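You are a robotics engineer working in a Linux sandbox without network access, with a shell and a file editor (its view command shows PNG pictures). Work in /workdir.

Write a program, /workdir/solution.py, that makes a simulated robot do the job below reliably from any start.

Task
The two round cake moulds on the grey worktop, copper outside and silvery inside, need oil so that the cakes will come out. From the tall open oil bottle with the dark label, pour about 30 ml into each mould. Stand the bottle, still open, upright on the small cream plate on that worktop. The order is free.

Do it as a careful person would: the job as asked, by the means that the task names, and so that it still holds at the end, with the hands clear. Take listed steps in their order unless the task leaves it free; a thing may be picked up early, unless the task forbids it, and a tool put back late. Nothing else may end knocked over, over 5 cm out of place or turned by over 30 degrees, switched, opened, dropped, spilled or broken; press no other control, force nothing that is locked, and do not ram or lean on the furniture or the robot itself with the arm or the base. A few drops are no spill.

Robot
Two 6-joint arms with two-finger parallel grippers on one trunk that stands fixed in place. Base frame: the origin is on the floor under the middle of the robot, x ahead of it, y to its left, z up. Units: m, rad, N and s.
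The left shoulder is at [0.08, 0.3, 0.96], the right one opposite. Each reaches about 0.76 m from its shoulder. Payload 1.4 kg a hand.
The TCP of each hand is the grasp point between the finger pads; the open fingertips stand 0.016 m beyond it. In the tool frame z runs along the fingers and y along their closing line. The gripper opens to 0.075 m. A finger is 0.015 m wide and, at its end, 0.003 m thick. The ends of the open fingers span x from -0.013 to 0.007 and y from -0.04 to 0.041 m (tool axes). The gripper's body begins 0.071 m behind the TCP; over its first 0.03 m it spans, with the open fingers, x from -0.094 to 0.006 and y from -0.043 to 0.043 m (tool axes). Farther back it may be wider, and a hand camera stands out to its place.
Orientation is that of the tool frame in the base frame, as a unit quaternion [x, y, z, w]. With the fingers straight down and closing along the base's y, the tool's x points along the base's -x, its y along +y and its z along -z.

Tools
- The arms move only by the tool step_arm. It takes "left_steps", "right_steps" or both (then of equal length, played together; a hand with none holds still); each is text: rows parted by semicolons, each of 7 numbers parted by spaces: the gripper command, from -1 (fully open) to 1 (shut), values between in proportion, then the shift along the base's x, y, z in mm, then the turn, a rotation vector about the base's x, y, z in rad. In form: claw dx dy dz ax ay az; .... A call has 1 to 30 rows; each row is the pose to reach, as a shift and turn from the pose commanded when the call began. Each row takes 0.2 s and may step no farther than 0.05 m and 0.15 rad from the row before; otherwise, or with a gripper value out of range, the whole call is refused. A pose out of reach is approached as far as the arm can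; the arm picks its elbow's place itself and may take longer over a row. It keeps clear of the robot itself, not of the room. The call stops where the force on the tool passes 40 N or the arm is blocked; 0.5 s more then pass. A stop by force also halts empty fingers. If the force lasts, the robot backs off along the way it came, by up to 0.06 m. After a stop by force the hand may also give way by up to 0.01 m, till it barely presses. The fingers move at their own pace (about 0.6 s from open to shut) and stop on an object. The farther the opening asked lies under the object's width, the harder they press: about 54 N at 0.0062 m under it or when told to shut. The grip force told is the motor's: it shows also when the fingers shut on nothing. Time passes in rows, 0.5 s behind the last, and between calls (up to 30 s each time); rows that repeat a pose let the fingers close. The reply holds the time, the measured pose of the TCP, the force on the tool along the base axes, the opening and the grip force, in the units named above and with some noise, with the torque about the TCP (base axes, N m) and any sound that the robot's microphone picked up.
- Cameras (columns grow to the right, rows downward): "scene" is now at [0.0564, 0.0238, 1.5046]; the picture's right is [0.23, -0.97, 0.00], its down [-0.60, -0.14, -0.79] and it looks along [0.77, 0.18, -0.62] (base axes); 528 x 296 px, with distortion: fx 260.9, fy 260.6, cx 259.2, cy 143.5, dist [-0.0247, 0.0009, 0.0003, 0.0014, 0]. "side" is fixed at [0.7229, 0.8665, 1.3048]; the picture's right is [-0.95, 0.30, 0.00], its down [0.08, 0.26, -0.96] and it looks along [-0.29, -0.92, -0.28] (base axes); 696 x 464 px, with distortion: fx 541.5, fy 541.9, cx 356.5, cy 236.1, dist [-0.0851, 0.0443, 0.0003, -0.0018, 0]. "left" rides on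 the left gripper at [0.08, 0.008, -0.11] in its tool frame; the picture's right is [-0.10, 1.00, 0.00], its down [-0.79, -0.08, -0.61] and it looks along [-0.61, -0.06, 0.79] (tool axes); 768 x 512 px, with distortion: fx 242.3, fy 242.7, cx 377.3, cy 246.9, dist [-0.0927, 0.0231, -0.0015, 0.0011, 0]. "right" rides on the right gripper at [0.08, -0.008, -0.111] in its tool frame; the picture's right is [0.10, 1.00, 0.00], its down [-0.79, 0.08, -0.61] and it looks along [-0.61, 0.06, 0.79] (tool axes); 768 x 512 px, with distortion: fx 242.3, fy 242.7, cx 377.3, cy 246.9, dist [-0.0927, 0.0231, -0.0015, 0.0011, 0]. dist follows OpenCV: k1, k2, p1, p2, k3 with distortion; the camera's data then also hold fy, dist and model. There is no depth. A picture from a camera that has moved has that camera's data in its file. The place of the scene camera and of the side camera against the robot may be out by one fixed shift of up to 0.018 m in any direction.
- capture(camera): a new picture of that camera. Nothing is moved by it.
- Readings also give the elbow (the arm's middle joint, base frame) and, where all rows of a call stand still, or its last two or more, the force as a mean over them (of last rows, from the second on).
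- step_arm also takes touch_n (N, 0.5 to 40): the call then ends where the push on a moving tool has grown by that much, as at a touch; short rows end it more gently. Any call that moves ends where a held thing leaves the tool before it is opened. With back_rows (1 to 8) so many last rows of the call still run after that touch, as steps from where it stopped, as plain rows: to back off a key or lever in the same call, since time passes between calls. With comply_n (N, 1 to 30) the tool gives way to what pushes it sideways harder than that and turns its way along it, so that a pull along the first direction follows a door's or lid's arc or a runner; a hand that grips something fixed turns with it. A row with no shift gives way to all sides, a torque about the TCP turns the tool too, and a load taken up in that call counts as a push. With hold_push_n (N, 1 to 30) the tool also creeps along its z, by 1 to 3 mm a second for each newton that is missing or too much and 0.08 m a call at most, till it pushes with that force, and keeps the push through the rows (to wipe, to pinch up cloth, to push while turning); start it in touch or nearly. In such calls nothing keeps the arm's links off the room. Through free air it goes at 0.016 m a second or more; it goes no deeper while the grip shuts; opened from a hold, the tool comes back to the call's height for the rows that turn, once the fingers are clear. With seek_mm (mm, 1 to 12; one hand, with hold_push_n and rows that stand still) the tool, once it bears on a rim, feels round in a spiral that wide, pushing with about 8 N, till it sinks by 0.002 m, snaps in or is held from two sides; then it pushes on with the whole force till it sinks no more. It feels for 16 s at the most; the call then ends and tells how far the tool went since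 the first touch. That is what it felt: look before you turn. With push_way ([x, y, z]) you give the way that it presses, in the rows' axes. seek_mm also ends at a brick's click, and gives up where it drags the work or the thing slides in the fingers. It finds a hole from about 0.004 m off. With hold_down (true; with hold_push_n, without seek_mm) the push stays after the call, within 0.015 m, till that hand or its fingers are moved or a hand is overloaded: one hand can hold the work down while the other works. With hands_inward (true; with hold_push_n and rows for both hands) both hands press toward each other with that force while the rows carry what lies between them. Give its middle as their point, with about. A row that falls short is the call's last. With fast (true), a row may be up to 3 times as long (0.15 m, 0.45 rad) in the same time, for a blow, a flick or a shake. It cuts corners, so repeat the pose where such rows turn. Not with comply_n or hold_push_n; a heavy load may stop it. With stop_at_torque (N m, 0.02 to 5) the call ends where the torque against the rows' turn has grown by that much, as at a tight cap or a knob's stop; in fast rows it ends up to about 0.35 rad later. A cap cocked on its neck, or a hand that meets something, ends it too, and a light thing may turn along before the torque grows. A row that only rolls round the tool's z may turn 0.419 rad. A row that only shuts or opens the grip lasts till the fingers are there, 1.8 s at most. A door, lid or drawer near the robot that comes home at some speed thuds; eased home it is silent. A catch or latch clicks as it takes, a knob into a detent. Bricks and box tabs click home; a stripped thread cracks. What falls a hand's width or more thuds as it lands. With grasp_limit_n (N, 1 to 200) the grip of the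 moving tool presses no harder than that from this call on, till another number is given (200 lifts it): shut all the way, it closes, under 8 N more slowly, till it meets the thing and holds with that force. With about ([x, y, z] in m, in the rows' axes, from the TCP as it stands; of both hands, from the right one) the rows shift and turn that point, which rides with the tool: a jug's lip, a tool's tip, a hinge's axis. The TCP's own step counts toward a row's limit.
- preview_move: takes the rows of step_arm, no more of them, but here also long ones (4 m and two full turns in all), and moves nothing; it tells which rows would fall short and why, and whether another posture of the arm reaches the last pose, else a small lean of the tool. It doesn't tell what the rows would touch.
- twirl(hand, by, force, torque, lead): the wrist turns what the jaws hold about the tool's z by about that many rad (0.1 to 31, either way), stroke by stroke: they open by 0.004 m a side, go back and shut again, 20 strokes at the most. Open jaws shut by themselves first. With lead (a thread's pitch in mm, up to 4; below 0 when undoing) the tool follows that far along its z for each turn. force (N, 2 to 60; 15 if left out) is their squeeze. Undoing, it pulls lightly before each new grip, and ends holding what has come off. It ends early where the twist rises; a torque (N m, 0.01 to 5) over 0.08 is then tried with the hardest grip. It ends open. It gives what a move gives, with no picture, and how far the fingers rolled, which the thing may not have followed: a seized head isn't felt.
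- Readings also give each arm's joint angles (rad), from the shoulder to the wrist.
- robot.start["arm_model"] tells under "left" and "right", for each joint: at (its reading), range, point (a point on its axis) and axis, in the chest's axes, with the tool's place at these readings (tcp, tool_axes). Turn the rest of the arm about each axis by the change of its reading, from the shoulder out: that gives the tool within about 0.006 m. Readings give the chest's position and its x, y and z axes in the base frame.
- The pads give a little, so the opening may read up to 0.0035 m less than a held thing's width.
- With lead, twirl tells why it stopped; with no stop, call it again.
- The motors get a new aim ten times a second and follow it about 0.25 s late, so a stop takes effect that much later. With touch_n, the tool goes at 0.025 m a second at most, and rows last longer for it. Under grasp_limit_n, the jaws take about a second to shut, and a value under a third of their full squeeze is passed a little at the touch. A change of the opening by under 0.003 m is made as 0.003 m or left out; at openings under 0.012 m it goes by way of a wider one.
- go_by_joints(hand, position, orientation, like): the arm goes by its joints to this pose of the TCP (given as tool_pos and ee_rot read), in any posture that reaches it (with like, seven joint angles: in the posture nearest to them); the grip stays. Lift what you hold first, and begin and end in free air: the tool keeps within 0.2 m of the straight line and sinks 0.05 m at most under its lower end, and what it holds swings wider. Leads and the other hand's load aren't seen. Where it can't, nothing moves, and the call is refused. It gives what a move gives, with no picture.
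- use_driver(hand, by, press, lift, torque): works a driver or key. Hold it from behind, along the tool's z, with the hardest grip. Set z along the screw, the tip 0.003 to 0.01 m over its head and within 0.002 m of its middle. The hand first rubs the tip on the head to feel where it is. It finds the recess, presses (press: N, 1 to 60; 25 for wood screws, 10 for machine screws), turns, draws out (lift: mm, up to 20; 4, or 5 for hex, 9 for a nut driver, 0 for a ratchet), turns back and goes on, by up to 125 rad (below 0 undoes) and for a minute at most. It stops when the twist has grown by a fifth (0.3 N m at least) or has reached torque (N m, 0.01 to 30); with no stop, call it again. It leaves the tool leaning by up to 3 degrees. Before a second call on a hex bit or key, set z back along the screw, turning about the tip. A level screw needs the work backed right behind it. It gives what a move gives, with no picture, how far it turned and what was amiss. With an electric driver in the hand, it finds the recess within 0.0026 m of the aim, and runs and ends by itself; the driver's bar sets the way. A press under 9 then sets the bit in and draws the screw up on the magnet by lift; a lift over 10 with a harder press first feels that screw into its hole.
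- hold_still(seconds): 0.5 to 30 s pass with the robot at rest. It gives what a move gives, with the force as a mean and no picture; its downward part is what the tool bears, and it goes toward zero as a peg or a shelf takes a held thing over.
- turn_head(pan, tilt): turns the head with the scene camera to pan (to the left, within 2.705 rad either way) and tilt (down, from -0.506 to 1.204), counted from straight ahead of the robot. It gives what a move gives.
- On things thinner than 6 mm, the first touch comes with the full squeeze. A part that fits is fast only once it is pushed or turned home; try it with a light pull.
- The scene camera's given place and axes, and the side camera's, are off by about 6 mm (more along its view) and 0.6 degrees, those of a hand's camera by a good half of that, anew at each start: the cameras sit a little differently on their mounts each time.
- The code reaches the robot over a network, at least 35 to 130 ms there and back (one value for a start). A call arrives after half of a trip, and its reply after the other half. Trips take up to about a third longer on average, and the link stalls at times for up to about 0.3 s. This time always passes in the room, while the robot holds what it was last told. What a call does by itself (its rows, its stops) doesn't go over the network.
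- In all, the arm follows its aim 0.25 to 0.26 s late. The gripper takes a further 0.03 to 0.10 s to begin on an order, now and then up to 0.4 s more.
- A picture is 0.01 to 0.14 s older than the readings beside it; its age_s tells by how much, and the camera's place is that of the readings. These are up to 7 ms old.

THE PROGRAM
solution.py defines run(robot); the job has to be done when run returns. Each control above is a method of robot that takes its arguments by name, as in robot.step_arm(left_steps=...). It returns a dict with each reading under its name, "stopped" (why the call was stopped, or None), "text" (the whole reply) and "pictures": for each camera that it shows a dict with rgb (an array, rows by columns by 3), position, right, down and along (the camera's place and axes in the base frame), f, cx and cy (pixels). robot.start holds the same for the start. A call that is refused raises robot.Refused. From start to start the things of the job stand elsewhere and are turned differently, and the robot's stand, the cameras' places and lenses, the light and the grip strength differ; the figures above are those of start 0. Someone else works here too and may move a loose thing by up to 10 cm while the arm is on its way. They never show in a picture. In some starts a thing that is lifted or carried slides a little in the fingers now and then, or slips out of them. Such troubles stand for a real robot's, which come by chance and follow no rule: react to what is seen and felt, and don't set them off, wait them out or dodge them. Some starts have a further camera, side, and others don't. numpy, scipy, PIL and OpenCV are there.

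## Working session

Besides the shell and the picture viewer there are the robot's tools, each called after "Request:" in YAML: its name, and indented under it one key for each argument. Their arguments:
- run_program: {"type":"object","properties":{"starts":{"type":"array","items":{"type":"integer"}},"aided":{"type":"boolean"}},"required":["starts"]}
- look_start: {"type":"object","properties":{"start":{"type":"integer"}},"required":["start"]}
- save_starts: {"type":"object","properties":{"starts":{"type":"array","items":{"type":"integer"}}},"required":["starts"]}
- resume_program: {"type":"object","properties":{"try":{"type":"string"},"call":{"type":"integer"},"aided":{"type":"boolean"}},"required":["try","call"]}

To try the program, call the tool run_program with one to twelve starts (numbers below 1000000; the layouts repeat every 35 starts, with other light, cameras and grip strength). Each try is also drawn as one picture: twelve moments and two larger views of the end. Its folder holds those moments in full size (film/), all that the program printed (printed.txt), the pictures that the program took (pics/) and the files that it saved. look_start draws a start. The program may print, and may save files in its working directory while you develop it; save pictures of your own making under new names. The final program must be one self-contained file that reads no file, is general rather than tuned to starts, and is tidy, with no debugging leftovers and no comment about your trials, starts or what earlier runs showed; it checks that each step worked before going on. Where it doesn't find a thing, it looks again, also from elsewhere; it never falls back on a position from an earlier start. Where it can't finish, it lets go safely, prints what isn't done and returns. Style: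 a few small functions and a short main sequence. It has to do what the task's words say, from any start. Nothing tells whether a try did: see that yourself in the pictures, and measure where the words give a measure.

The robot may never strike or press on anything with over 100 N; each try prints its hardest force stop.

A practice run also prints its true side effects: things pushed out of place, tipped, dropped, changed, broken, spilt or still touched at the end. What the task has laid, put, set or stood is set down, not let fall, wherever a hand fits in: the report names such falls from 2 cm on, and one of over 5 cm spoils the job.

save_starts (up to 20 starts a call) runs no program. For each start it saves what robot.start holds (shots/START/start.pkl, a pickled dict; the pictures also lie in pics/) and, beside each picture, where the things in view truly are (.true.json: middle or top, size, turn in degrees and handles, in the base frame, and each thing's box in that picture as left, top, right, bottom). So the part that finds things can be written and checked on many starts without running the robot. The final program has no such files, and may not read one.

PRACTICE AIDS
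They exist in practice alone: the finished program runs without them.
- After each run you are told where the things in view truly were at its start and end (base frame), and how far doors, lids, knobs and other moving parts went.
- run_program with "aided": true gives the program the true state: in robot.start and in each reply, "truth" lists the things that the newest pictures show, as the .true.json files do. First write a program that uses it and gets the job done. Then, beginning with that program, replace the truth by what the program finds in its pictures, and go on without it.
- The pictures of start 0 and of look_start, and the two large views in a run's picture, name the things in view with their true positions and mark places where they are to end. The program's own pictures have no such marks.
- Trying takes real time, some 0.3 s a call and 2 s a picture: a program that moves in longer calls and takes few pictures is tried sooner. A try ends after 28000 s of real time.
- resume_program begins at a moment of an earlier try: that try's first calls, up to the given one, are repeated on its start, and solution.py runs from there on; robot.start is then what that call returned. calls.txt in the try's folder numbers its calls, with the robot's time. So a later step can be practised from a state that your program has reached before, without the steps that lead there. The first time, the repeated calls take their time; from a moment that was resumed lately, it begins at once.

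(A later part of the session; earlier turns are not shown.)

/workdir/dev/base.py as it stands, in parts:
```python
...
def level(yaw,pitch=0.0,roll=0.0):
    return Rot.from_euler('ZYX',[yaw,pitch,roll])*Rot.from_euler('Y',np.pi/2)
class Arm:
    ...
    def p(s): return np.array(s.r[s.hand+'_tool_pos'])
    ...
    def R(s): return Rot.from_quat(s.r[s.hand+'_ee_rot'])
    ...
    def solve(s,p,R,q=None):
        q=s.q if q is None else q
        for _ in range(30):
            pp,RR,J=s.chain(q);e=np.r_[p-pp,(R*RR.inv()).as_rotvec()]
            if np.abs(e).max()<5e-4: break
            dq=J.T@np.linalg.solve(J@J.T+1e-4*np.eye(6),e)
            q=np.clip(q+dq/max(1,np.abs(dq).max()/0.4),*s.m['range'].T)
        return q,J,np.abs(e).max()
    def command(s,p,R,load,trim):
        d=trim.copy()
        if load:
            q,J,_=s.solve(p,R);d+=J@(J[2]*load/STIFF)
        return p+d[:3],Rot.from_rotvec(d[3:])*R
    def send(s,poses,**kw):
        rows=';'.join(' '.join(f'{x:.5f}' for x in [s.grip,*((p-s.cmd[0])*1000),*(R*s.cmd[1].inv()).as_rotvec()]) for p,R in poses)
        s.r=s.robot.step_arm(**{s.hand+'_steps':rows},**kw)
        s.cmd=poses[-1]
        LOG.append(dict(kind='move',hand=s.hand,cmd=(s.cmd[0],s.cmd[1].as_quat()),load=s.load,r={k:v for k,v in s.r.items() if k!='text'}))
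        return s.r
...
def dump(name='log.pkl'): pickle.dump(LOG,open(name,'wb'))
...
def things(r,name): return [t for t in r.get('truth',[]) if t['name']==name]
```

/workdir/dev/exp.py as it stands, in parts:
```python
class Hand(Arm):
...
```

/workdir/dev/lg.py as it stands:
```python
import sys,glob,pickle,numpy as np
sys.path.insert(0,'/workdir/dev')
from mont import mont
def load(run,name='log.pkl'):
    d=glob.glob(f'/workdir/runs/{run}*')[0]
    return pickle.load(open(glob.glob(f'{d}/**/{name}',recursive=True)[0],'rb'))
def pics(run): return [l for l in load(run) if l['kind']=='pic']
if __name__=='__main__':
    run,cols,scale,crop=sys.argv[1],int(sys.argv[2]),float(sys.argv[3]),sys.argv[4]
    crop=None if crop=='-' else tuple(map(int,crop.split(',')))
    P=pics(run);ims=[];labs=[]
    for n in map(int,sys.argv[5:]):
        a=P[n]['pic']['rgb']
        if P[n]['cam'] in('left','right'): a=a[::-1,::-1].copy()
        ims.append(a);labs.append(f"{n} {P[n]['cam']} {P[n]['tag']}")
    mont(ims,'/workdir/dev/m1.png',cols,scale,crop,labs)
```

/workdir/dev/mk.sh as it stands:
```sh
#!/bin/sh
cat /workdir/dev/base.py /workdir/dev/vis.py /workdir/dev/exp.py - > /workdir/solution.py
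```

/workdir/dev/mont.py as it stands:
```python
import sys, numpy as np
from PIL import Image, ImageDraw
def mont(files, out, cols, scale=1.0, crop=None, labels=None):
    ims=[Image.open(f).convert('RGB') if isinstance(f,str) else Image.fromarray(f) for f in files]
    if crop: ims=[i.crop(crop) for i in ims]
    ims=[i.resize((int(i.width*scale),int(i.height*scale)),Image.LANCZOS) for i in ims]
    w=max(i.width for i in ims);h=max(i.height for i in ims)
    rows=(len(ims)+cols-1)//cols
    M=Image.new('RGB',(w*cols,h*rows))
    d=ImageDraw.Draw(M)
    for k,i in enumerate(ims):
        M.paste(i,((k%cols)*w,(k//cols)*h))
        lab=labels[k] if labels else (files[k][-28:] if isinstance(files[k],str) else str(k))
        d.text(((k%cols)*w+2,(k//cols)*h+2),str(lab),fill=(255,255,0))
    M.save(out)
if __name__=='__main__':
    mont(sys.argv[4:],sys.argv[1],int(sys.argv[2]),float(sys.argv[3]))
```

View /workdir/dev/m1.png

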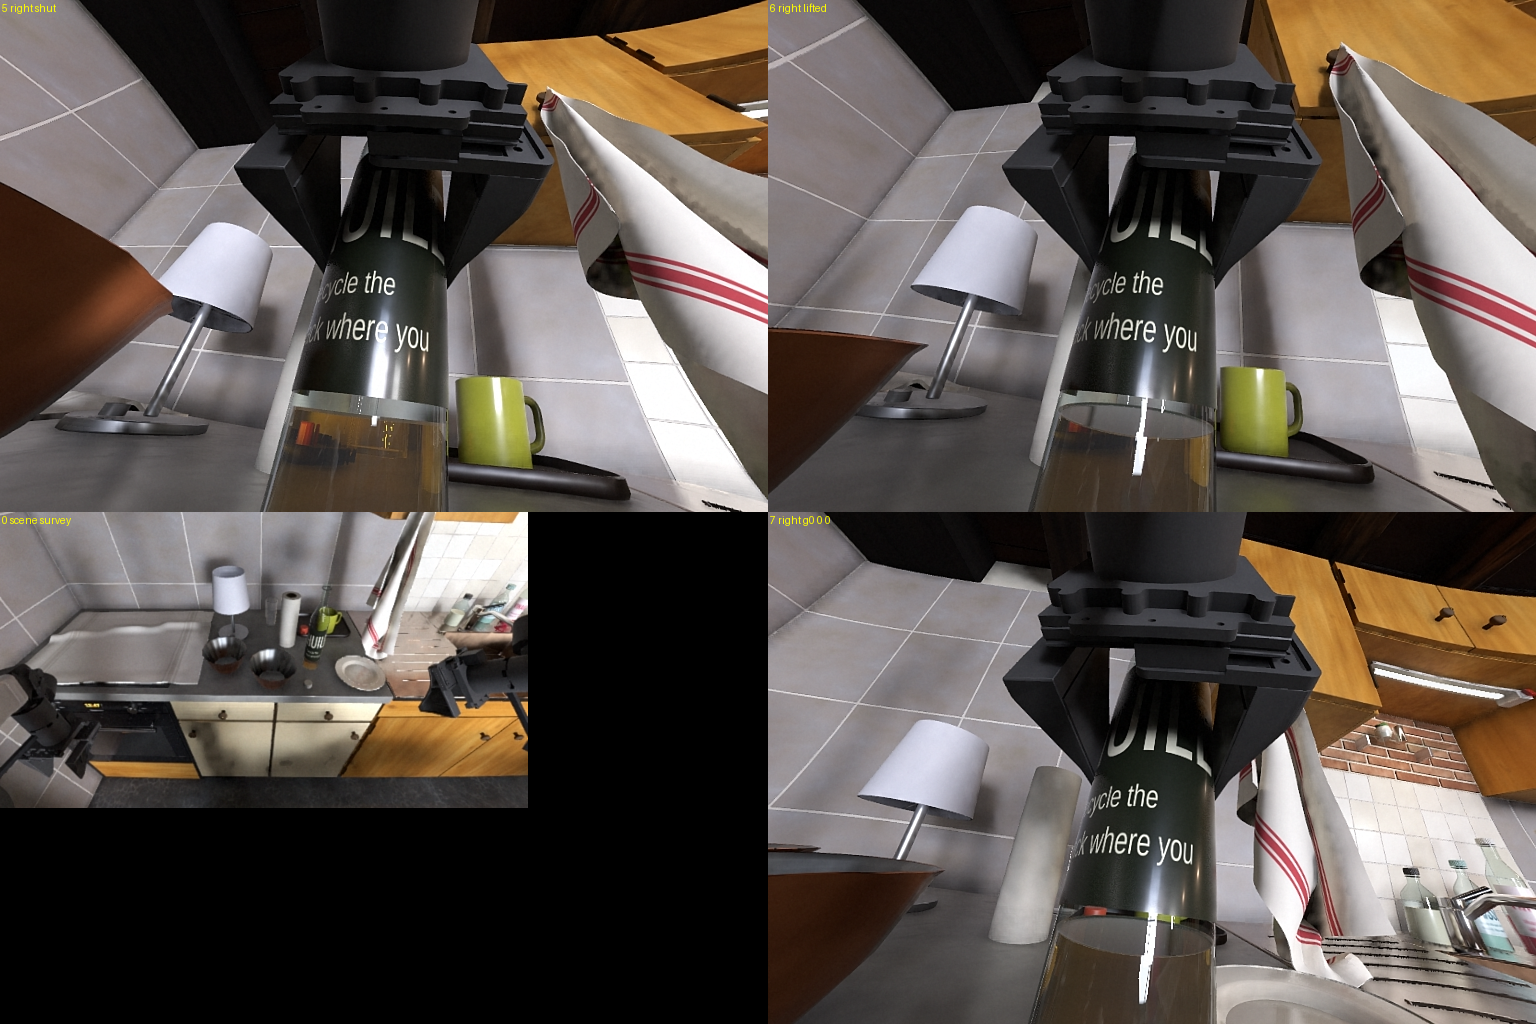

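```bash
cd /workdir; cat > dev/t7.py <<'E'
import sys;sys.path.insert(0,'/workdir/dev')
from lg import *
from scipy.spatial.transform import Rotation as Rot
np.set_printoptions(precision=3,suppress=True,linewidth=160)
for s in (16,29,8,10,14,25):
    L=[l for l in load(f'006_start{s}') if l['kind']=='move' and l['hand']=='right' and l['load']>0]
    print(s)
    d=[]
    for l in L:
        r=l['r'];p=np.array(r['right_tool_pos']);R=Rot.from_quat(r['right_ee_rot'])
        d.append((np.linalg.norm(l['cmd'][0]-p)*1000,np.degrees((Rot.from_quat(l['cmd'][1])*R.inv()).magnitude())))
    print(' '.join('%.0f/%.1f'%x for x in d))
    for l in L[:2]: print(l['r']['right_tool_pos'],l['cmd'][0],l['r']['right_joint angles'],l['r']['right_wrist_force'],l['r']['right_ft_torque'],l['r']['stopped'])
E
python dev/t7.py; python -c "
import pickle,numpy as np
s=pickle.load(open('shots/0/start.pkl','rb'));m=s['arm_model']['right']
for k in m: print(k,np.round(m[k],3).tolist())
print(s['text'])"; cat dev/jl.py
```

```text
16
64/10.5 136/20.8 141/21.7 141/21.7 132/19.5 132/19.5 120/17.2 120/17.1 140/18.6 140/18.6 126/17.4 126/17.4 119/14.6
[0.7096, -0.1972, 1.0245] [ 0.714 -0.197  1.089] [0.175, 0.674, 0.0, 1.527, -0.62, 1.656, 0.054] [-7.4, -0.7, -6.1] [0.03, -0.11, -0.01] None
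[0.7058, -0.1981, 1.0378] [ 0.706 -0.198  1.173] [0.176, 0.641, 0.0, 1.363, -0.255, 1.662, 0.054] [-0.4, -0.3, -2.9] [0.02, -0.23, 0.03] stopped in row 6 (right hand): the arm was blocked; the commanded pose is now the measured one
29
68/10.8 141/21.1 141/21.6 143/21.8 131/19.1 130/19.0 120/16.6 120/16.4 138/18.1 137/18.1 127/17.0 127/16.9 116/13.9
[0.7146, -0.2029, 1.0204] [ 0.72  -0.204  1.088] [0.168, 0.695, 0.0, 1.51, -0.627, 1.653, 0.009] [-10.8, -1.9, -3.0] [-0.06, 0.14, 0.01] None
[0.7105, -0.204, 1.0325] [ 0.712 -0.204  1.174] [0.168, 0.66, 0.0, 1.358, -0.274, 1.653, 0.005] [1.8, 0.6, -3.6] [0.05, -0.25, -0.04] stopped in row 6 (right hand): the arm was blocked; the commanded pose is now the measured one
8
68/10.8 65/9.8 57/10.3 57/10.3 48/7.9 48/7.9 37/6.2 37/6.3 48/6.7 47/6.6 43/6.7 44/6.8 33/5.5 32/4.9 32/5.0 33/5.2 35/5.4 34/5.4 56/7.5 56/7.4 58/8.5 57/8.5 55/8.7 55/8.7 42/6.7 34/5.7 33/5.2 34/5.5 34/5.4 34/5.5 56/7.4 56/7.5 56/8.2 56/8.2 55/8.4 55/8.5
[0.7683, -0.1907, 1.0236] [ 0.77  -0.193  1.092] [0.171, 0.92, 0.0, 1.082, -0.412, 1.623, -0.098] [-7.2, -1.4, -2.7] [0.03, 0.07, 0.1] None
[0.7663, -0.1926, 1.1142] [ 0.763 -0.193  1.179] [0.169, 0.878, 0.0, 0.826, -0.143, 1.625, -0.093] [-9.0, -1.3, -2.1] [-0.04, -0.21, -0.01] None
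10
59/10.4 77/11.4 49/9.4 49/9.5 42/7.7 42/7.7 31/6.1 31/6.0 42/7.1 42/7.1 36/6.4 38/6.6 29/5.9 27/5.1 29/5.3 29/5.8 31/6.1 48/7.6 48/7.7 46/8.0 46/7.9 45/8.0 46/8.2 34/6.4 33/6.4 33/6.3 33/6.5 44/7.2 44/7.3 46/7.8 46/7.8 44/7.6 44/7.6
[0.5881, -0.0305, 1.0209] [ 0.596 -0.027  1.079] [0.545, 0.457, 0.0, 1.841, -0.67, 1.843, 0.04] [-5.4, -3.2, -3.6] [-0.02, -0.01, 0.07] None
[0.5914, -0.0285, 1.0888] [ 0.59  -0.029  1.165] [0.543, 0.38, 0.0, 1.655, -0.396, 1.836, 0.03] [0.3, 0.4, -8.1] [0.13, -0.15, -0.02] None
14
61/10.4 80/12.3 51/9.8 51/9.7 35/6.5 35/6.4 29/5.5 29/5.6 34/5.6 34/5.6 34/5.7 34/5.8 26/4.9 28/5.0 28/5.1 28/4.9 29/5.6 47/7.1 46/7.0 46/7.5 46/7.6 44/7.7 44/7.7 33/5.9 31/5.5 32/5.6 30/5.9 46/7.1 44/6.8 45/7.6 45/7.5 42/7.4 42/7.4
[0.5954, -0.0011, 1.0209] [0.603 0.001 1.081] [0.581, 0.527, 0.0, 1.735, -0.637, 1.833, -0.019] [-2.5, -2.3, -5.1] [0.0, -0.01, 0.0] None
[0.5978, -0.0003, 1.0867] [ 0.596 -0.002  1.167] [0.581, 0.457, 0.0, 1.55, -0.363, 1.836, -0.016] [-2.6, -1.8, -8.8] [0.05, -0.15, 0.04] None
25
59/10.3 71/11.3 56/9.3 57/9.5 52/9.7 52/9.6 41/8.1 41/8.1 50/8.5 50/8.5 42/8.1 43/8.3 37/7.7 38/7.6 38/7.5 38/7.7 38/7.9 55/9.3 55/9.2 58/9.9 57/9.7 60/10.0 59/10.0 40/7.9 37/7.3 38/7.5 40/7.7 39/8.0 53/8.9 54/9.0 56/9.7 56/9.7 58/9.8 57/9.8
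[0.5865, -0.2091, 1.02] [ 0.595 -0.208  1.078] [0.209, 0.251, 0.0, 2.126, -0.738, 1.691, -0.012] [-5.0, -0.6, -7.3] [0.05, -0.07, -0.04] None
[0.5875, -0.2083, 1.0912] [ 0.588 -0.209  1.162] [0.211, 0.141, 0.0, 1.941, -0.431, 1.691, -0.012] [-0.7, 0.3, -8.3] [0.0, -0.11, 0.02] None
at [-0.002, 0.466, 0.0, 1.629, 1.043, 1.564, -0.006]
range [[-2.583, 3.019], [-1.536, 2.059], [0.0, 0.0], [0.035, 3.054], [-1.536, 1.536], [0.035, 3.107], [-2.059, 2.059]]
point [[0.06, -0.3, -0.041], [0.08, -0.3, 0.0], [0.08, -0.3, 0.0], [0.199, -0.3, 0.236], [0.441, -0.301, 0.165], [0.48, -0.301, 0.091], [0.441, -0.3, 0.056]]
axis [[0.0, 0.0, 1.0], [0.002, 1.0, 0.0], [0.0, 0.0, 0.0], [0.002, 1.0, 0.0], [0.002, 1.0, 0.0], [-1.0, 0.002, -0.003], [0.003, 0.007, -1.0]]
import sys; sys.path.insert(0,'/workdir/dev')
from lg import *; import kin
from scipy.spatial.transform import Rotation as Rot
np.set_printoptions(precision=1,suppress=True,linewidth=170)
prev=None
for l in load(sys.argv[1]):
    if l['kind']!='move' or l['hand']!='right': continue
    q=np.array(l['r']['right_joint angles'])
    qc,e=kin.ik('right',l['cmd'][0],Rot.from_quat(l['cmd'][1]).as_matrix(),q)
    p,R=kin.fk('right',q)
    J=np.array([(kin.fk('right',q+1e-4*np.eye(7)[i])[0][2]-p[2])/1e-4 for i in kin.IDX])
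    print('%5.1f'%l['r']['time_s'],'lag',np.degrees(qc-q)[kin.IDX],'dq',np.degrees(qc-prev)[kin.IDX] if prev is not None else '','lever cm',(J*100)[1:4],'fk-read',(p-l['r']['right_tool_pos'])*1000)
    prev=qcTraceback (most recent call last):
  File "<string>", line 4, in <module>
    for k in m: print(k,np.round(m[k],3).tolist())
                        ~~~~~~~~^^^^^^^^
    return _wrapfunc(a, 'round', decimals=decimals, out=out)
    return _wrapit(obj, method, *args, **kwds)
    result = getattr(arr, method)(*args, **kwds)
numpy._core._exceptions._UFuncOutputCastingError: Cannot cast ufunc 'multiply' output from dtype('float64') to dtype('bool') with casting rule 'same_kind'
```

```bash
cd /workdir; sh dev/mk.sh <<'E'
def run(robot):
  try:
    old=[l for l in pickle.load(open('/workdir/runs/006_start16/log.pkl','rb')) if l['kind']=='move' and l['hand']=='right' and l['load']>0][0]
    A=Hand(robot,'right',grip=1)
    A.cmd=(old['cmd'][0],Rot.from_quat(old['cmd'][1]))
    def step(d,n=1,rv=(0,0,0),**kw):
        P=[(A.cmd[0]+np.array(d)*k/n,Rot.from_rotvec(np.array(rv)*k/n)*A.cmd[1]) for k in range(1,n+1)]
        q0=A.q;r=A.send(P,**kw);qc=A.solve(*A.cmd)[0]
        print('t %.1f d %.0f a %.1f z %.3f'%(r['time_s'],1000*np.linalg.norm(A.cmd[0]-A.p),np.degrees((A.cmd[1]*A.R.inv()).magnitude()),A.p[2]),np.degrees(qc-A.q)[[1,3,4]].round(1),(r['stopped'] or '')[:60])
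        return r['stopped']
    for k in range(12):
        if step([0,0,0.008]): break
    else:
        for k in range(12):
            if step([0.008,0,0.004]): break
    print(A.r['text'])
  finally: dump()
E
```

```text
(no output)
```

Request:
resume_program:
  try: "006_start16"
  call: 19
  aided: true

```text
start 16: the program ran to its end; ended at 30 s after 2 calls; force stops 0; side effects: oil bottle is still touched; picture: runs/007_start16/film.png
truly, at the start (base frame, m): oil bottle middle [0.707, -0.197, 1.059], turned -95.0 degrees; copper cake mould middle [0.702, 0.134, 0.931], turned -178.0 degrees; copper cake mould middle [0.628, -0.043, 0.931], turned -179.0 degrees; dessert plate middle [0.655, -0.372, 0.901], turned 143.0 degrees; lid middle [0.6, -0.17, 0.898], turned -90.0 degrees; hob four zone key middle [0.604, 0.49, 0.896], slid to -0.0 (shut 0.0, open 0.002); oven temperature dial middle [0.579, 0.5, 0.764], turned to 0.0 degrees (shut 0.0, open 260.0); hob three zone key middle [0.604, 0.53, 0.896], slid to -0.0 (shut 0.0, open 0.002); hob two zone key middle [0.604, 0.57, 0.896], slid to -0.0 (shut 0.0, open 0.002); hob one zone key middle [0.604, 0.61, 0.896], slid to -0.0 (shut 0.0, open 0.002); utensil drawer middle [0.756, -0.261, 0.753], slid to 0.0 (shut 0.0, open 0.359); cutlery drawer middle [0.756, 0.142, 0.753], slid to 0.0 (shut 0.0, open 0.359)
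truly, at the end (base frame, m): oil bottle middle [0.716, -0.197, 1.06], turned -95.0 degrees; copper cake mould middle [0.702, 0.134, 0.931], turned -178.0 degrees; copper cake mould middle [0.628, -0.043, 0.931], turned -179.0 degrees; dessert plate middle [0.655, -0.372, 0.901], turned 143.0 degrees; kitchen roll middle [0.85, -0.115, 1.002], turned -90.0 degrees; lid middle [0.6, -0.17, 0.898], turned -90.0 degrees; bottle stopper middle [0.925, -0.2, 0.909], turned -90.0 degrees; utensil drawer middle [0.756, -0.261, 0.753], slid to 0.0 (shut 0.0, open 0.359); mug middle [0.956, -0.323, 0.942], turned -70.0 degrees; tea towel middle [0.796, -0.457, 1.126], its own corners [[0.759, -0.503, 0.891], [0.701, -0.503, 0.951], [0.793, -0.453, 1.495], [0.761, -0.391, 1.111]], 8% lying open; dark tray middle [0.98, -0.29, 0.898], turned -90.0 degrees; tall glass middle [1.0, -0.05, 0.955], turned -90.0 degrees; tall glass middle [1.03, -0.125, 0.955], turned -90.0 degrees; hob four zone key middle [0.604, 0.49, 0.896], slid to -0.0 (shut 0.0, open 0.002); hob three zone key middle [0.604, 0.53, 0.896], slid to -0.0 (shut 0.0, open 0.002); lamp button middle [0.865, 0.125, 0.908], slid to -0.0 (shut 0.0, open 0.004)
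truly, parts that move: hob four zone key slides from 0 (shut) to 2 (open) mm: -0 at the start, -0 to -0 on the way, -0 at the end; oven temperature dial turns from 0 (shut) to 260 (open) degrees: 0 at the start, 0 to 0 on the way, 0 at the end; hob three zone key slides from 0 (shut) to 2 (open) mm: -0 at the start, -0 to -0 on the way, -0 at the end; hob two zone key slides from 0 (shut) to 2 (open) mm: -0 at the start, -0 to -0 on the way, -0 at the end; hob one zone key slides from 0 (shut) to 2 (open) mm: -0 at the start, -0 to -0 on the way, -0 at the end; utensil drawer slides from 0 (shut) to 359 (open) mm: 0 at the start, 0 to 0 on the way, 0 at the end; cutlery drawer slides from 0 (shut) to 359 (open) mm: 0 at the start, 0 to 0 on the way, 0 at the end; lamp button slides from 0 (shut) to 4 (open) mm: -0 at the start, -0 to -0 on the way, -0 at the end
t 28.8 d 69 a 10.7 z 1.028 [-2.  -2.2 -6.5] 
t 30.1 d 84 a 13.2 z 1.020 [-2.7 -2.2 -8.3] stopped in row 1 (right hand): the arm was blocked; the comm
time_s: 30.1
left_tool_pos: [0.2592, 0.4604, 0.9689]
left_ee_rot: [0.004, 1.0, 0.008, 0.004]
left_wrist_force: [0.2, 0.0, -0.2]
left_ft_torque: [-0.03, -0.01, 0.01]
left_opening: 0.075
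left_grasp_force: 0.0
left_joint angles: [-0.576, 0.058, 0.0, 1.808, 1.258, 1.58, -0.585]
left_elbow: [0.09, 0.319, 1.2239]
right_tool_pos: [0.7104, -0.1967, 1.0205]
right_ee_rot: [-0.015, 0.726, 0.048, 0.685]
right_wrist_force: [-0.9, 0.2, 0.0]
right_ft_torque: [-0.05, 0.19, 0.02]
right_opening: 0.0601
right_grasp_force: 50.1
right_joint angles: [0.175, 0.675, 0.0, 1.492, -0.541, 1.656, 0.054]
right_elbow: [0.2422, -0.2681, 1.1659]
right joints allow a turn about the tool's z of: [1.92, -2.094]
chest position: [-0.0, -0.0001, 0.9602]
chest axes: [[1.0, 0.0, 0.0], [0.0, 1.0, 0.0], [0.0, 0.0, 1.0]]
head pan, tilt: [0.0, 0.723]
stops so far: 1
stopped in row 1 (right hand): the arm was blocked; the commanded pose is now the measured one
```

```bash
cd /workdir; for s in 14 10 8 16; do echo $s; python dev/jl.py 006_start$s | awk '$1>25' | cut -c1-110 | head -5; done; grep -E "^right .* t (2[5-9]|3[0-3])" runs/006_start14/printed.txt | cut -c1-120; sed -n 17,23p runs/006_start14/calls.txt; cat dev/kin.py
```

```text
14
 25.1 lag [-0.2  0.7 -0.7  0.6 -0.4 -0.3] dq [ -2.1  10.4 -15.7   5.2  -2.1  -0.2] lever cm [-58.5 -45.6 -23.1
 25.9 lag [-0.2  0.7 -0.6  0.7 -0.3 -0.1] dq [-0.   0.1 -0.4  0.7 -0.1 -0.1] lever cm [-58.7 -45.7 -23.1] fk-r
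 27.8 lag [-0.1  0.7 -0.5  0.6 -0.1 -0.1] dq [ 0.  0. -0. -0.  0. -0.] lever cm [-58.7 -45.7 -23.1] fk-read [ 
 29.8 lag [-0.3 -1.3 -2.3 -6.7 -0.2 -0.1] dq [-0.  -1.3 -3.2 -7.1  0.1 -0. ] lever cm [-59.1 -45.9 -23.2] fk-r
 31.6 lag [ 0.2 -3.2 -2.4 -6.6  0.9  0.1] dq [  0.4  -5.9 -10.6  15.7   1.2   0.4] lever cm [-59.4 -47.8 -23. 
10
 25.8 lag [-0.1  0.6 -0.1 -0.   0.2 -0.1] dq [ 0.1 -0.1  0.3 -0.   0.2 -0.2] lever cm [-56.8 -45.3 -23.1] fk-r
 27.9 lag [-0.1  0.5 -0.1 -0.   0.3 -0.1] dq [ 0.  0. -0.  0.  0.  0.] lever cm [-56.8 -45.3 -23.1] fk-read [-
 29.9 lag [-0.1 -1.1 -2.4 -6.8  0.   0.2] dq [ 0.  -1.2 -3.1 -7.2  0.1  0. ] lever cm [-57.1 -45.5 -23.2] fk-r
 31.8 lag [ 0.  -3.1 -2.5 -5.9 -0.1 -0.3] dq [  0.   -6.4 -10.8  16.6  -0.5  -1.1] lever cm [-57.5 -47.7 -23.1
 33.7 lag [ 0.4 -2.6 -0.8 -5.7  0.5  0.3] dq [  3.  -11.2   8.4   5.1  27.4   2.5] lever cm [-49.2 -44.6 -19.6
8
 26.6 lag [-0.1  0.3  0.5 -0.   0.3  0. ] dq [ 0.  0. -0. -0.  0. -0.] lever cm [-69.1 -48.5 -23.8] fk-read [-
 28.9 lag [-0.2 -2.  -1.7 -7.   0.   0. ] dq [-0.  -1.1 -4.9 -6.4 -0.  -0.2] lever cm [-69.7 -48.7 -23.9] fk-r
 31.2 lag [ 0.1 -1.2 -3.2 -5.4  0.2  0. ] dq [  0.2  -1.6 -16.2  17.    0.3   0.3] lever cm [-69.4 -49.1 -24. 
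 33.2 lag [ 0.2 -2.5 -0.6 -7.4  1.1 -0.4] dq [  8.3 -40.9  58.9 -18.3  22.6   0.7] lever cm [-52.1 -47.2 -22.4
 34.8 lag [ 0.2 -2.5 -0.6 -7.4  1.1 -0.4] dq [ 0.  0. -0. -0. -0. -0.] lever cm [-52.1 -47.2 -22.4] fk-read [ 
16
 26.0 lag [-0.1  0.8 -0.6  0.3  0.1  0.4] dq [ 0.  0. -0.  0.  0. -0.] lever cm [-63.1 -47.  -23.9] fk-read [ 
 28.0 lag [-0.1 -1.5 -2.3 -6.7  0.1  0.3] dq [ 0.  -1.2 -3.9 -7.   0.1  0.1] lever cm [-63.7 -47.3 -23.9] fk-r
 30.3 lag [  0.   -5.1  -3.3 -12.5   0.2  -0.2] dq [  0.2  -5.4 -10.3  15.2   0.4  -0.5] lever cm [-63.4 -47.6
 32.0 lag [  0.8  -6.5  -4.2 -11.9   2.1  -3.2] dq [  1.  -24.2  27.3  -1.5  15.2   1.2] lever cm [-52.2 -45.9
 33.6 lag [  0.8  -6.5  -4.2 -11.9   2.1  -3.2] dq [ 0.  0. -0.  0. -0. -0.] lever cm [-52.2 -45.9 -21.7] fk-r
right 4 t 25.1 err [-0.898 -0.03   0.2  ] [ 0.307 -0.36  -0.021]  F [-4.9, -1.7, -1.2] op 0.0749
right 1 t 25.9 err [-0.198  0.57   0.4  ] [-0.116 -0.262  0.068]  F [-4.8, -2.7, 0.2] op 0.0749
right 5 t 27.8 err [0.102 0.57  0.5  ] [-0.111 -0.259  0.228]  F [-4.9, -3.0, 0.1] op 0.0602
right 6 t 29.8 err [4.002 3.27  3.9  ] [ 0.192 -0.624  0.136]  F [-2.5, -2.3, -5.1] op 0.0602
right 6 t 31.6 err [  6.402   4.07  -10.3  ] [-0.453  0.453  0.485]  F [-2.6, -1.8, -8.8] op 0.0602
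right 5 t 33.4 err [ 6.482  2.042 -1.8  ] [-0.316  0.094 -0.107]  F [4.2, 2.5, -5.3] op 0.0595
17 25.1 s step_arm
18 25.9 s step_arm
19 26.0 s capture
20 27.8 s step_arm
21 27.9 s capture
22 29.8 s step_arm
23 31.6 s step_arm
import pickle, numpy as np
from scipy.spatial.transform import Rotation as Rot
from scipy.optimize import least_squares
D=pickle.load(open('/workdir/shots/0/start.pkl','rb'))
AM=D['arm_model']; CH=np.array(D['chest position'])
def fk(hand,q,pts=False):
    m=AM[hand]; R=np.eye(3); t=np.zeros(3); P=[]
    for i in range(7):
        a=np.array(m['axis'][i]); p=np.array(m['point'][i])
        P.append(R@p+t+CH)
        if not a.any(): continue
        Ri=Rot.from_rotvec(a/np.linalg.norm(a)*(q[i]-m['at'][i])).as_matrix()
        t=R@(p-Ri@p)+t; R=R@Ri
    out=(R@np.array(m['tcp'])+t+CH, R@np.array(m['tool_axes']).T)
    return out+(np.array(P),) if pts else out
IDX=[0,1,3,4,5,6]
def ik(hand,p,R,q0=None):
    m=AM[hand]; rg=np.array(m['range'])[IDX]
    q0=np.array(m['at'] if q0 is None else q0,float)
    def f(x):
        q=q0.copy(); q[IDX]=x; pp,RR=fk(hand,q)
        return np.r_[pp-p,0.2*Rot.from_matrix(RR@R.T).as_rotvec()]
    r=least_squares(f,np.clip(q0[IDX],rg[:,0]+1e-4,rg[:,1]-1e-4),bounds=(rg[:,0],rg[:,1]))
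    q=q0.copy(); q[IDX]=r.x
    return q,np.linalg.norm(r.fun)
def level(yaw,pitch=0.0,roll=0.0):
    R0=np.array([[0,0,1],[0,1,0],[-1,0,0]],float)
    return Rot.from_euler('ZYX',[yaw,pitch,roll]).as_matrix()@R0
if __name__=='__main__':
    np.set_printoptions(precision=3,suppress=True,linewidth=150)
    for p,yaw,roll in [((.66,.017,1.04),20,0),((.77,-.09,1.04),15,0),((.58,-.2,1.04),10,0),((.45,-.25,1.04),10,0),((.40,-.3,1.1),0,0),((.655,-.372,1.05),-7,0),((.52,-.25,1.05),0,0),
        ((.64,.13,1.03),0,-95),((.6,.14,1.03),-15,-95),((.69,.03,1.03),0,-95),((.69,.03,1.03),20,-95),((.55,-.25,1.03),0,-95),((.72,.15,1.03),25,-95)]:
        q,e=ik('right',np.array(p),level(np.radians(yaw),0,np.radians(roll)),[0,.8,0,1.6,-.5,1.57,0])
        print(p,yaw,roll,q,round(e,4)); print('      ',fk('right',q,True)[2][3:].ravel())
```

```bash
cd /workdir; for s in 14 10 25 8 16 29; do echo $s; grep -A1 -E "right (shut|lifted)" runs/006_start$s/printed.txt | cut -c1-100;  done; grep -n "stopped\|block" -r runs/00[345]*/printed.txt | cut -c1-250
```

```text
14
  pic 5 right shut [([0.589, -0.004, 1.059], 0, [0.89, 1.228])]
turn [1.534 0.99  0.778]
--
  pic 6 right lifted [([0.597, 0.0, 1.124], 1, [0.954, 1.294])]
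turn [1.305 1.288 0.263]
10
  pic 5 right shut [([0.577, -0.033, 1.059], 0, [0.89, 1.229])]
turn [-0.34  -0.021 -0.065]
--
  pic 6 right lifted [([0.583, -0.029, 1.128], 0, [0.958, 1.297])]
turn [-0.596  0.564 -0.386]
25
  pic 5 right shut [([0.583, -0.209, 1.059], 0, [0.89, 1.228])]
turn [ 1.363 -0.519  0.669]
--
  pic 6 right lifted [([0.589, -0.207, 1.13], 0, [0.961, 1.299])]
turn [1.261 0.048 0.834]
8
  pic 5 right shut [([0.758, -0.19, 1.059], 0, [0.89, 1.228])]
turn [ 5.016  2.577 -0.599]
--
  pic 6 right lifted [([0.759, -0.191, 1.06], 5, [0.888, 1.232])]
turn [ 5.087  2.962 -0.877]
16
  pic 5 right shut [([0.707, -0.198, 1.059], 0, [0.89, 1.228])]
turn [-2.863  2.199  0.663]
--
  pic 6 right lifted [([0.716, -0.198, 1.075], 9, [0.902, 1.247])]
turn [-2.847  2.276  0.901]
29
  pic 5 right shut [([0.71, -0.203, 1.059], 0, [0.89, 1.228])]
turn [-0.124  3.15  -0.783]
--
  pic 6 right lifted [([0.718, -0.202, 1.069], 10, [0.897, 1.242])]
turn [-0.439  3.489 -1.267]
runs/003_start0/printed.txt:29:None 1.3473803997039795 ['stopped', 'text', 'taken', 'truth', 'pictures']
runs/003_start0/printed.txt:30:None 1.7896673679351807 ['stopped', 'text', 'taken', 'truth', 'pictures']
runs/003_start0/printed.txt:31:None 2.070171356201172 ['stopped', 'text', 'taken', 'truth', 'pictures']
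```

```bash
cd /workdir; sh dev/mk.sh <<'E'
def run(robot):
  try:
    old=[l for l in pickle.load(open('/workdir/runs/006_start16/log.pkl','rb')) if l['kind']=='move' and l['hand']=='right' and l['load']>0][0]
    A=Hand(robot,'right',grip=1)
    A.cmd=(old['cmd'][0],Rot.from_quat(old['cmd'][1]));R0=A.R;p0=A.p
    f=open('out.txt','w')
    def step(d,n=1,rv=(0,0,0),**kw):
        P=[(A.cmd[0]+np.array(d)*k/n,Rot.from_rotvec(np.array(rv)*k/n)*A.cmd[1]) for k in range(1,n+1)]
        q0=A.q;r=A.send(P,**kw);qc=A.solve(*A.cmd)[0]
        b=things(r,'oil bottle')
        print('t %.1f d %.0f a %.1f x %.3f z %.3f'%(r['time_s'],1000*np.linalg.norm(A.cmd[0]-A.p),np.degrees((A.cmd[1]*A.R.inv()).magnitude()),A.p[0],A.p[2]),np.degrees(qc-A.q)[[1,3,4]].round(1),r['right_wrist_force'],(r['stopped'] or '')[:60],file=f,flush=True)
        return r['stopped']
    for k in range(12):
        if step([0,0,0.002]): break
    print('down',file=f)
    A.cmd=(A.p,A.R)
    for k in range(25):
        if step([0,0,-0.006],rv=[0,0.016,0]): break
    print('up by shift',file=f)
    A.cmd=(A.p,A.R)
    for k in range(25):
        if step([0,0,0.006],rv=[0,-0.008,0]): break
  finally: dump()
E
```

```text
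(no output)
```

Request:
resume_program:
  try: "006_start16"
  call: 19

```text
start 16: the program ran to its end; ended at 69 s after 49 calls; force stops 0; side effects: oil bottle is still touched; picture: runs/008_start16/film.png
truly, at the start (base frame, m): oil bottle middle [0.707, -0.197, 1.059], turned -95.0 degrees; copper cake mould middle [0.702, 0.134, 0.931], turned -178.0 degrees; copper cake mould middle [0.628, -0.043, 0.931], turned -179.0 degrees; dessert plate middle [0.655, -0.372, 0.901], turned 143.0 degrees; lid middle [0.6, -0.17, 0.898], turned -90.0 degrees; hob four zone key middle [0.604, 0.49, 0.896], slid to -0.0 (shut 0.0, open 0.002); oven temperature dial middle [0.579, 0.5, 0.764], turned to 0.0 degrees (shut 0.0, open 260.0); hob three zone key middle [0.604, 0.53, 0.896], slid to -0.0 (shut 0.0, open 0.002); hob two zone key middle [0.604, 0.57, 0.896], slid to -0.0 (shut 0.0, open 0.002); hob one zone key middle [0.604, 0.61, 0.896], slid to -0.0 (shut 0.0, open 0.002); utensil drawer middle [0.756, -0.261, 0.753], slid to 0.0 (shut 0.0, open 0.359); cutlery drawer middle [0.756, 0.142, 0.753], slid to 0.0 (shut 0.0, open 0.359)
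truly, at the end (base frame, m): oil bottle middle [0.745, -0.199, 1.06], turned -96.0 degrees; copper cake mould middle [0.702, 0.134, 0.931], turned -178.0 degrees; copper cake mould middle [0.628, -0.043, 0.931], turned -179.0 degrees; dessert plate middle [0.655, -0.372, 0.901], turned 143.0 degrees; kitchen roll middle [0.85, -0.115, 1.002], turned -90.0 degrees; lid middle [0.6, -0.17, 0.898], turned -90.0 degrees; bottle stopper middle [0.925, -0.2, 0.909], turned -90.0 degrees; mug middle [0.956, -0.323, 0.942], turned -70.0 degrees; utensil drawer middle [0.756, -0.261, 0.753], slid to 0.0 (shut 0.0, open 0.359); dark tray middle [0.98, -0.29, 0.898], turned -90.0 degrees; tea towel middle [0.796, -0.457, 1.126], its own corners [[0.759, -0.503, 0.891], [0.701, -0.503, 0.951], [0.793, -0.453, 1.495], [0.761, -0.391, 1.111]], 8% lying open; tall glass middle [1.0, -0.05, 0.955], turned -90.0 degrees; tall glass middle [1.03, -0.125, 0.955], turned -90.0 degrees; lamp button middle [0.865, 0.125, 0.908], slid to -0.0 (shut 0.0, open 0.004); battery table lamp middle [0.909, 0.125, 1.036], turned -90.0 degrees; oven temperature dial middle [0.579, 0.5, 0.764], turned to 0.0 degrees (shut 0.0, open 260.0)
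truly, parts that move: hob four zone key slides from 0 (shut) to 2 (open) mm: -0 at the start, -0 to -0 on the way, -0 at the end; oven temperature dial turns from 0 (shut) to 260 (open) degrees: 0 at the start, 0 to 0 on the way, 0 at the end; hob three zone key slides from 0 (shut) to 2 (open) mm: -0 at the start, -0 to -0 on the way, -0 at the end; hob two zone key slides from 0 (shut) to 2 (open) mm: -0 at the start, -0 to -0 on the way, -0 at the end; hob one zone key slides from 0 (shut) to 2 (open) mm: -0 at the start, -0 to -0 on the way, -0 at the end; utensil drawer slides from 0 (shut) to 359 (open) mm: 0 at the start, 0 to 0 on the way, 0 at the end; cutlery drawer slides from 0 (shut) to 359 (open) mm: 0 at the start, 0 to 0 on the way, 0 at the end; lamp button slides from 0 (shut) to 4 (open) mm: -0 at the start, -0 to -0 on the way, -0 at the end
```

```bash
cd /workdir; cat runs/008*/out.txt
```

```text
t 28.8 d 65 a 10.4 x 0.710 z 1.026 [-1.7 -2.2 -6.5] [-6.3, -0.3, -5.4] 
t 29.5 d 65 a 10.4 x 0.711 z 1.028 [-1.8 -1.9 -6.7] [-4.3, -0.2, -4.7] 
t 30.3 d 67 a 10.6 x 0.711 z 1.028 [-2.  -2.  -6.6] [-6.6, -1.2, -6.4] 
t 31.1 d 67 a 10.7 x 0.712 z 1.030 [-2.1 -1.9 -6.7] [-5.6, -0.9, -6.5] 
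t 31.9 d 70 a 10.8 x 0.711 z 1.029 [-2.1 -2.1 -6.6] [-4.9, -0.3, -6.2] 
t 32.7 d 72 a 11.0 x 0.711 z 1.029 [-2.3 -2.2 -6.5] [-4.2, 0.0, -6.8] 
t 33.5 d 72 a 11.0 x 0.712 z 1.030 [-2.4 -2.1 -6.5] [-4.5, 0.3, -6.6] 
t 34.3 d 74 a 11.3 x 0.712 z 1.031 [-2.6 -2.  -6.8] [-9.8, -1.6, -6.2] 
t 35.1 d 76 a 11.3 x 0.712 z 1.031 [-2.6 -2.2 -6.5] [-3.3, -0.4, -7.0] 
t 35.9 d 77 a 11.5 x 0.713 z 1.032 [-2.8 -2.2 -6.5] [-3.6, -1.0, -7.7] 
t 37.2 d 90 a 13.9 x 0.711 z 1.021 [-3.1 -2.2 -8.6] [-0.7, 0.3, -1.0] stopped in row 1 (right hand): the arm was blocked; the comm
down
t 38.0 d 6 a 0.8 x 0.711 z 1.020 [0.4 0.  0.6] [-0.8, -1.1, 0.0] 
t 38.7 d 12 a 1.7 x 0.711 z 1.020 [ 0.8 -0.1  1.1] [-6.6, -0.5, -1.9] 
t 39.5 d 17 a 2.7 x 0.711 z 1.020 [ 1.  -0.2  1.9] [-8.1, -1.5, 1.3] 
t 40.3 d 23 a 3.5 x 0.711 z 1.020 [ 1.6 -0.5  2.6] [-7.7, -1.2, 0.9] 
t 41.1 d 29 a 4.3 x 0.712 z 1.019 [ 1.8 -0.3  2.8] [-8.3, -0.9, 2.4] 
t 41.9 d 34 a 5.1 x 0.712 z 1.019 [ 2.2 -0.6  3.5] [-7.0, -1.3, 1.4] 
t 42.7 d 40 a 6.0 x 0.714 z 1.019 [ 2.3 -0.3  4. ] [-5.9, -0.4, 2.5] 
t 43.5 d 46 a 6.9 x 0.715 z 1.019 [2.5 0.1 4.4] [-2.3, -0.1, 2.0] 
t 44.2 d 52 a 7.7 x 0.717 z 1.018 [2.7 0.4 4.7] [-10.0, -1.7, 2.4] 
t 45.0 d 58 a 8.6 x 0.717 z 1.018 [3.  0.2 5.4] [-10.4, -2.2, 3.9] 
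t 45.8 d 64 a 9.5 x 0.719 z 1.018 [3.2 0.3 5.9] [-9.5, -0.7, 3.7] 
t 46.6 d 69 a 10.3 x 0.719 z 1.017 [3.6 0.4 6.2] [-6.2, -1.4, 5.5] 
t 47.4 d 75 a 11.2 x 0.721 z 1.017 [3.9 0.2 7. ] [-9.0, -0.2, 5.1] 
t 48.2 d 81 a 12.1 x 0.723 z 1.017 [4.1 0.5 7.5] [-4.4, -0.3, 6.0] 
t 49.0 d 87 a 12.9 x 0.724 z 1.016 [4.4 0.7 7.8] [-7.7, -0.7, 6.3] 
t 49.8 d 93 a 13.9 x 0.726 z 1.016 [4.6 0.7 8.6] [-7.1, -1.7, 5.3] 
t 50.6 d 99 a 14.8 x 0.728 z 1.016 [4.9 0.9 8.9] [-4.0, -0.8, 7.1] 
t 51.4 d 105 a 15.8 x 0.729 z 1.016 [5.2 0.9 9.7] [-3.4, -1.3, 7.7] 
t 52.2 d 110 a 16.7 x 0.731 z 1.015 [ 5.5  0.9 10.3] [-8.3, -0.7, 7.9] 
t 53.0 d 117 a 17.4 x 0.732 z 1.015 [ 5.8  1.1 10.6] [-9.4, 0.0, 7.7] 
t 53.8 d 123 a 18.2 x 0.735 z 1.015 [ 5.8  1.4 11. ] [-8.7, -2.2, 8.3] 
t 54.5 d 128 a 19.1 x 0.736 z 1.014 [ 6.3  1.  11.8] [-7.1, -1.4, 10.5] 
t 55.9 d 141 a 21.0 x 0.738 z 1.021 [ 7.1  0.9 13. ] [-0.9, -0.3, 0.9] stopped in row 1 (right hand): the arm was blocked; the comm
up by shift
t 56.8 d 6 a 0.5 x 0.738 z 1.021 [-0.4 -0.1  0. ] [-0.5, -0.3, 0.3] 
t 57.6 d 11 a 1.1 x 0.738 z 1.022 [-0.8 -0.4  0. ] [-4.0, -0.3, -2.3] 
t 58.4 d 17 a 1.5 x 0.738 z 1.022 [-1.  -0.5 -0. ] [1.3, 0.2, -2.8] 
t 59.1 d 23 a 2.3 x 0.738 z 1.022 [-1.4 -0.6 -0.2] [-3.6, -0.7, -3.3] 
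t 60.0 d 28 a 2.9 x 0.738 z 1.022 [-1.6 -0.9 -0.4] [-1.5, 1.0, -3.3] 
t 60.8 d 33 a 3.8 x 0.738 z 1.023 [-1.8 -0.8 -1.1] [4.2, -0.4, -3.2] 
t 61.5 d 39 a 4.4 x 0.738 z 1.024 [-2.1 -1.2 -1.2] [2.3, 0.6, -4.9] 
t 62.3 d 45 a 5.2 x 0.737 z 1.024 [-2.3 -1.3 -1.6] [1.6, -0.8, -4.9] 
t 63.1 d 51 a 6.0 x 0.737 z 1.024 [-2.6 -1.5 -1.9] [-0.6, -0.1, -6.5] 
t 63.9 d 56 a 7.2 x 0.737 z 1.024 [-2.7 -1.3 -3. ] [3.4, 0.6, -6.7] 
t 64.8 d 61 a 7.9 x 0.737 z 1.025 [-2.8 -1.6 -3.4] [10.8, 2.3, -6.5] 
t 65.6 d 68 a 8.5 x 0.737 z 1.025 [-3.  -2.2 -3.2] [0.7, -0.2, -6.8] 
t 66.4 d 73 a 9.7 x 0.735 z 1.025 [-3.1 -2.4 -4.3] [-0.8, -1.4, -7.9] 
t 67.3 d 79 a 11.0 x 0.735 z 1.026 [-3.3 -2.1 -5.6] [9.5, 1.4, -5.6] 
t 68.6 d 89 a 12.2 x 0.735 z 1.022 [-3.6 -2.7 -5.9] [-0.5, -0.3, -1.2] stopped in row 1 (right hand): the arm was blocked; the comm
```

```bash
cd /workdir; for s in 10 14 25 29; do grep -n -B1 -A1 "" runs/006_start$s/calls.txt | sed -n 15,24p | tr '\n' ' '; grep -A2 "right shut" runs/006_start$s/printed.txt | tail -1 | cut -c1-30; done; sh dev/mk.sh <<'E'
import glob
def run(robot):
  try:
    best=[]
    for d in glob.glob('/workdir/runs/006_start*/log.pkl'):
        old=[l for l in pickle.load(open(d,'rb')) if l['kind']=='move' and l['hand']=='right' and l['load']>0][0]
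        best.append((np.linalg.norm(np.array(old['r']['right_tool_pos'])-robot.start['right_tool_pos']),old))
    old=min(best,key=lambda x:x[0])[1]
    A=Hand(robot,'right',grip=1,load=5.6)
    A.cmd=(old['cmd'][0],Rot.from_quat(old['cmd'][1]));R0=A.R;p0=A.p
    f=open('out.txt','w')
    def rep(r):
        qc=A.solve(*A.cmd)[0]
        print('t %.1f d %.0f a %.1f r %.3f z %.3f'%(r['time_s'],1000*np.linalg.norm(A.cmd[0]-A.p),np.degrees((A.cmd[1]*A.R.inv()).magnitude()),np.linalg.norm(A.p[:2]-[0.06,-0.3]),A.p[2]),np.degrees(qc-A.q)[[1,3,4]].round(1),(r['stopped'] or '')[:60],file=f,flush=True)
        return r['stopped']
    def path(*W):
        P=[];p0,R0=A.goal
        for p,R in W:
            p=np.array(p);rv=(R*R0.inv()).as_rotvec();n=int(max(np.ceil(np.linalg.norm(p-p0)/0.035),np.ceil(np.linalg.norm(rv)/0.1)))
            P+=[A.command(p0+(p-p0)*k/n,Rot.from_rotvec(rv*k/n)*R0,5.6,np.zeros(6)) for k in range(1,n+1)];p0,R0=p,R
        A.goal=(p0,R0);return rep(A.send(P))
    path((A.p+[-0.01,0,0.06],A.R),((0.5,-0.25,1.15),level(0,0.07)))
    y=-1.3;at=lambda r,z:(0.06+r*np.cos(y),-0.3+r*np.sin(y),z)
    path((at(0.5,1.15),level(y,0.07)))
    for r in (0.62,0.68,0.74):
        print('reach',r,file=f)
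        if path((at(r,1.15),level(y,0.07)),(at(r,1.07),level(y,0.07))): break
        for k in range(12):
            if rep(A.send([(A.cmd[0]+[0,0,0.004],A.cmd[1])])): return
        A.goal=(A.goal[0]+[0,0,0.048],A.goal[1])
  finally: dump()
E
```

```text
15:15 24.1 s step_arm 16:16 24.9 s step_arm 17:17 25.8 s step_arm 18:18 25.9 s capture 19:19 27.9 s step_arm 20:20 28.0 s capture 21:21 29.9 s step_arm 22:22 31.8 s step_arm 23:23 31.9 s capture 24:24 33.7 s step_arm right 6 t 29.9 err [3.677 1.84
15:15 22.8 s step_arm 16:16 23.6 s step_arm 17:17 25.1 s step_arm 18:18 25.9 s step_arm 19:19 26.0 s capture 20:20 27.8 s step_arm 21:21 27.9 s capture 22:22 29.8 s step_arm 23:23 31.6 s step_arm 24:24 31.7 s capture right 6 t 29.8 err [4.002 3.27
15:15 22.9 s step_arm 16:16 22.9 s capture 17:17 24.8 s step_arm 18:18 24.9 s capture 19:19 26.8 s step_arm 20:20 28.6 s step_arm 21:21 28.6 s capture 22:22 29.9 s step_arm 23:23 31.4 s step_arm 24:24 31.5 s capture right 6 t 26.8 err [6.11  1.19
15:15 23.5 s step_arm 16:16 23.6 s capture 17:17 25.5 s step_arm 18:18 25.5 s capture 19:19 27.4 s step_arm 20:20 29.7 s step_arm 21:21 29.8 s capture 22:22 31.7 s step_arm 23:23 33.3 s step_arm 24:24 33.4 s capture right 6 t 27.4 err [5.604 2.06
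```

Request:
resume_program:
  try: "006_start10"
  call: 21

```text
start 10: the program ran to its end; ended at 40 s after 3 calls; force stops 0; side effects: oil bottle is still touched; picture: runs/009_start10/film.png
truly, at the start (base frame, m): oil bottle middle [0.577, -0.032, 1.059], turned 81.0 degrees; copper cake mould middle [0.595, 0.284, 0.931], turned -5.0 degrees; copper cake mould middle [0.57, 0.1, 0.931], turned -90.0 degrees; dessert plate middle [0.561, -0.19, 0.901], turned 83.0 degrees; cutlery drawer middle [0.656, 0.292, 0.753], slid to 0.0 (shut 0.0, open 0.359); lid middle [0.5, -0.02, 0.898], turned -90.0 degrees; utensil drawer middle [0.656, -0.111, 0.753], slid to 0.0 (shut 0.0, open 0.359); lamp button middle [0.765, 0.275, 0.908], slid to -0.0 (shut 0.0, open 0.004); oven temperature dial middle [0.479, 0.65, 0.764], turned to 0.0 degrees (shut 0.0, open 260.0); tea towel middle [0.696, -0.307, 1.126], its own corners [[0.659, -0.353, 0.891], [0.601, -0.353, 0.951], [0.693, -0.303, 1.495], [0.661, -0.241, 1.111]], 8% lying open; battery table lamp middle [0.809, 0.275, 1.036], turned -90.0 degrees
truly, at the end (base frame, m): oil bottle middle [0.214, -0.89, 1.058], turned -3.0 degrees; copper cake mould middle [0.595, 0.284, 0.931], turned -5.0 degrees; copper cake mould middle [0.57, 0.1, 0.931], turned -90.0 degrees; dessert plate middle [0.561, -0.19, 0.901], turned 83.0 degrees; oven temperature dial middle [0.479, 0.65, 0.764], turned to 0.0 degrees (shut 0.0, open 260.0)
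truly, parts that move: cutlery drawer slides from 0 (shut) to 359 (open) mm: 0 at the start, 0 to 0 on the way, 0 at the end; utensil drawer slides from 0 (shut) to 359 (open) mm: 0 at the start, 0 to 0 on the way, 0 at the end; lamp button slides from 0 (shut) to 4 (open) mm: -0 at the start, -0 to -0 on the way, -0 at the end; oven temperature dial turns from 0 (shut) to 260 (open) degrees: 0 at the start, 0 to 0 on the way, 0 at the end
```

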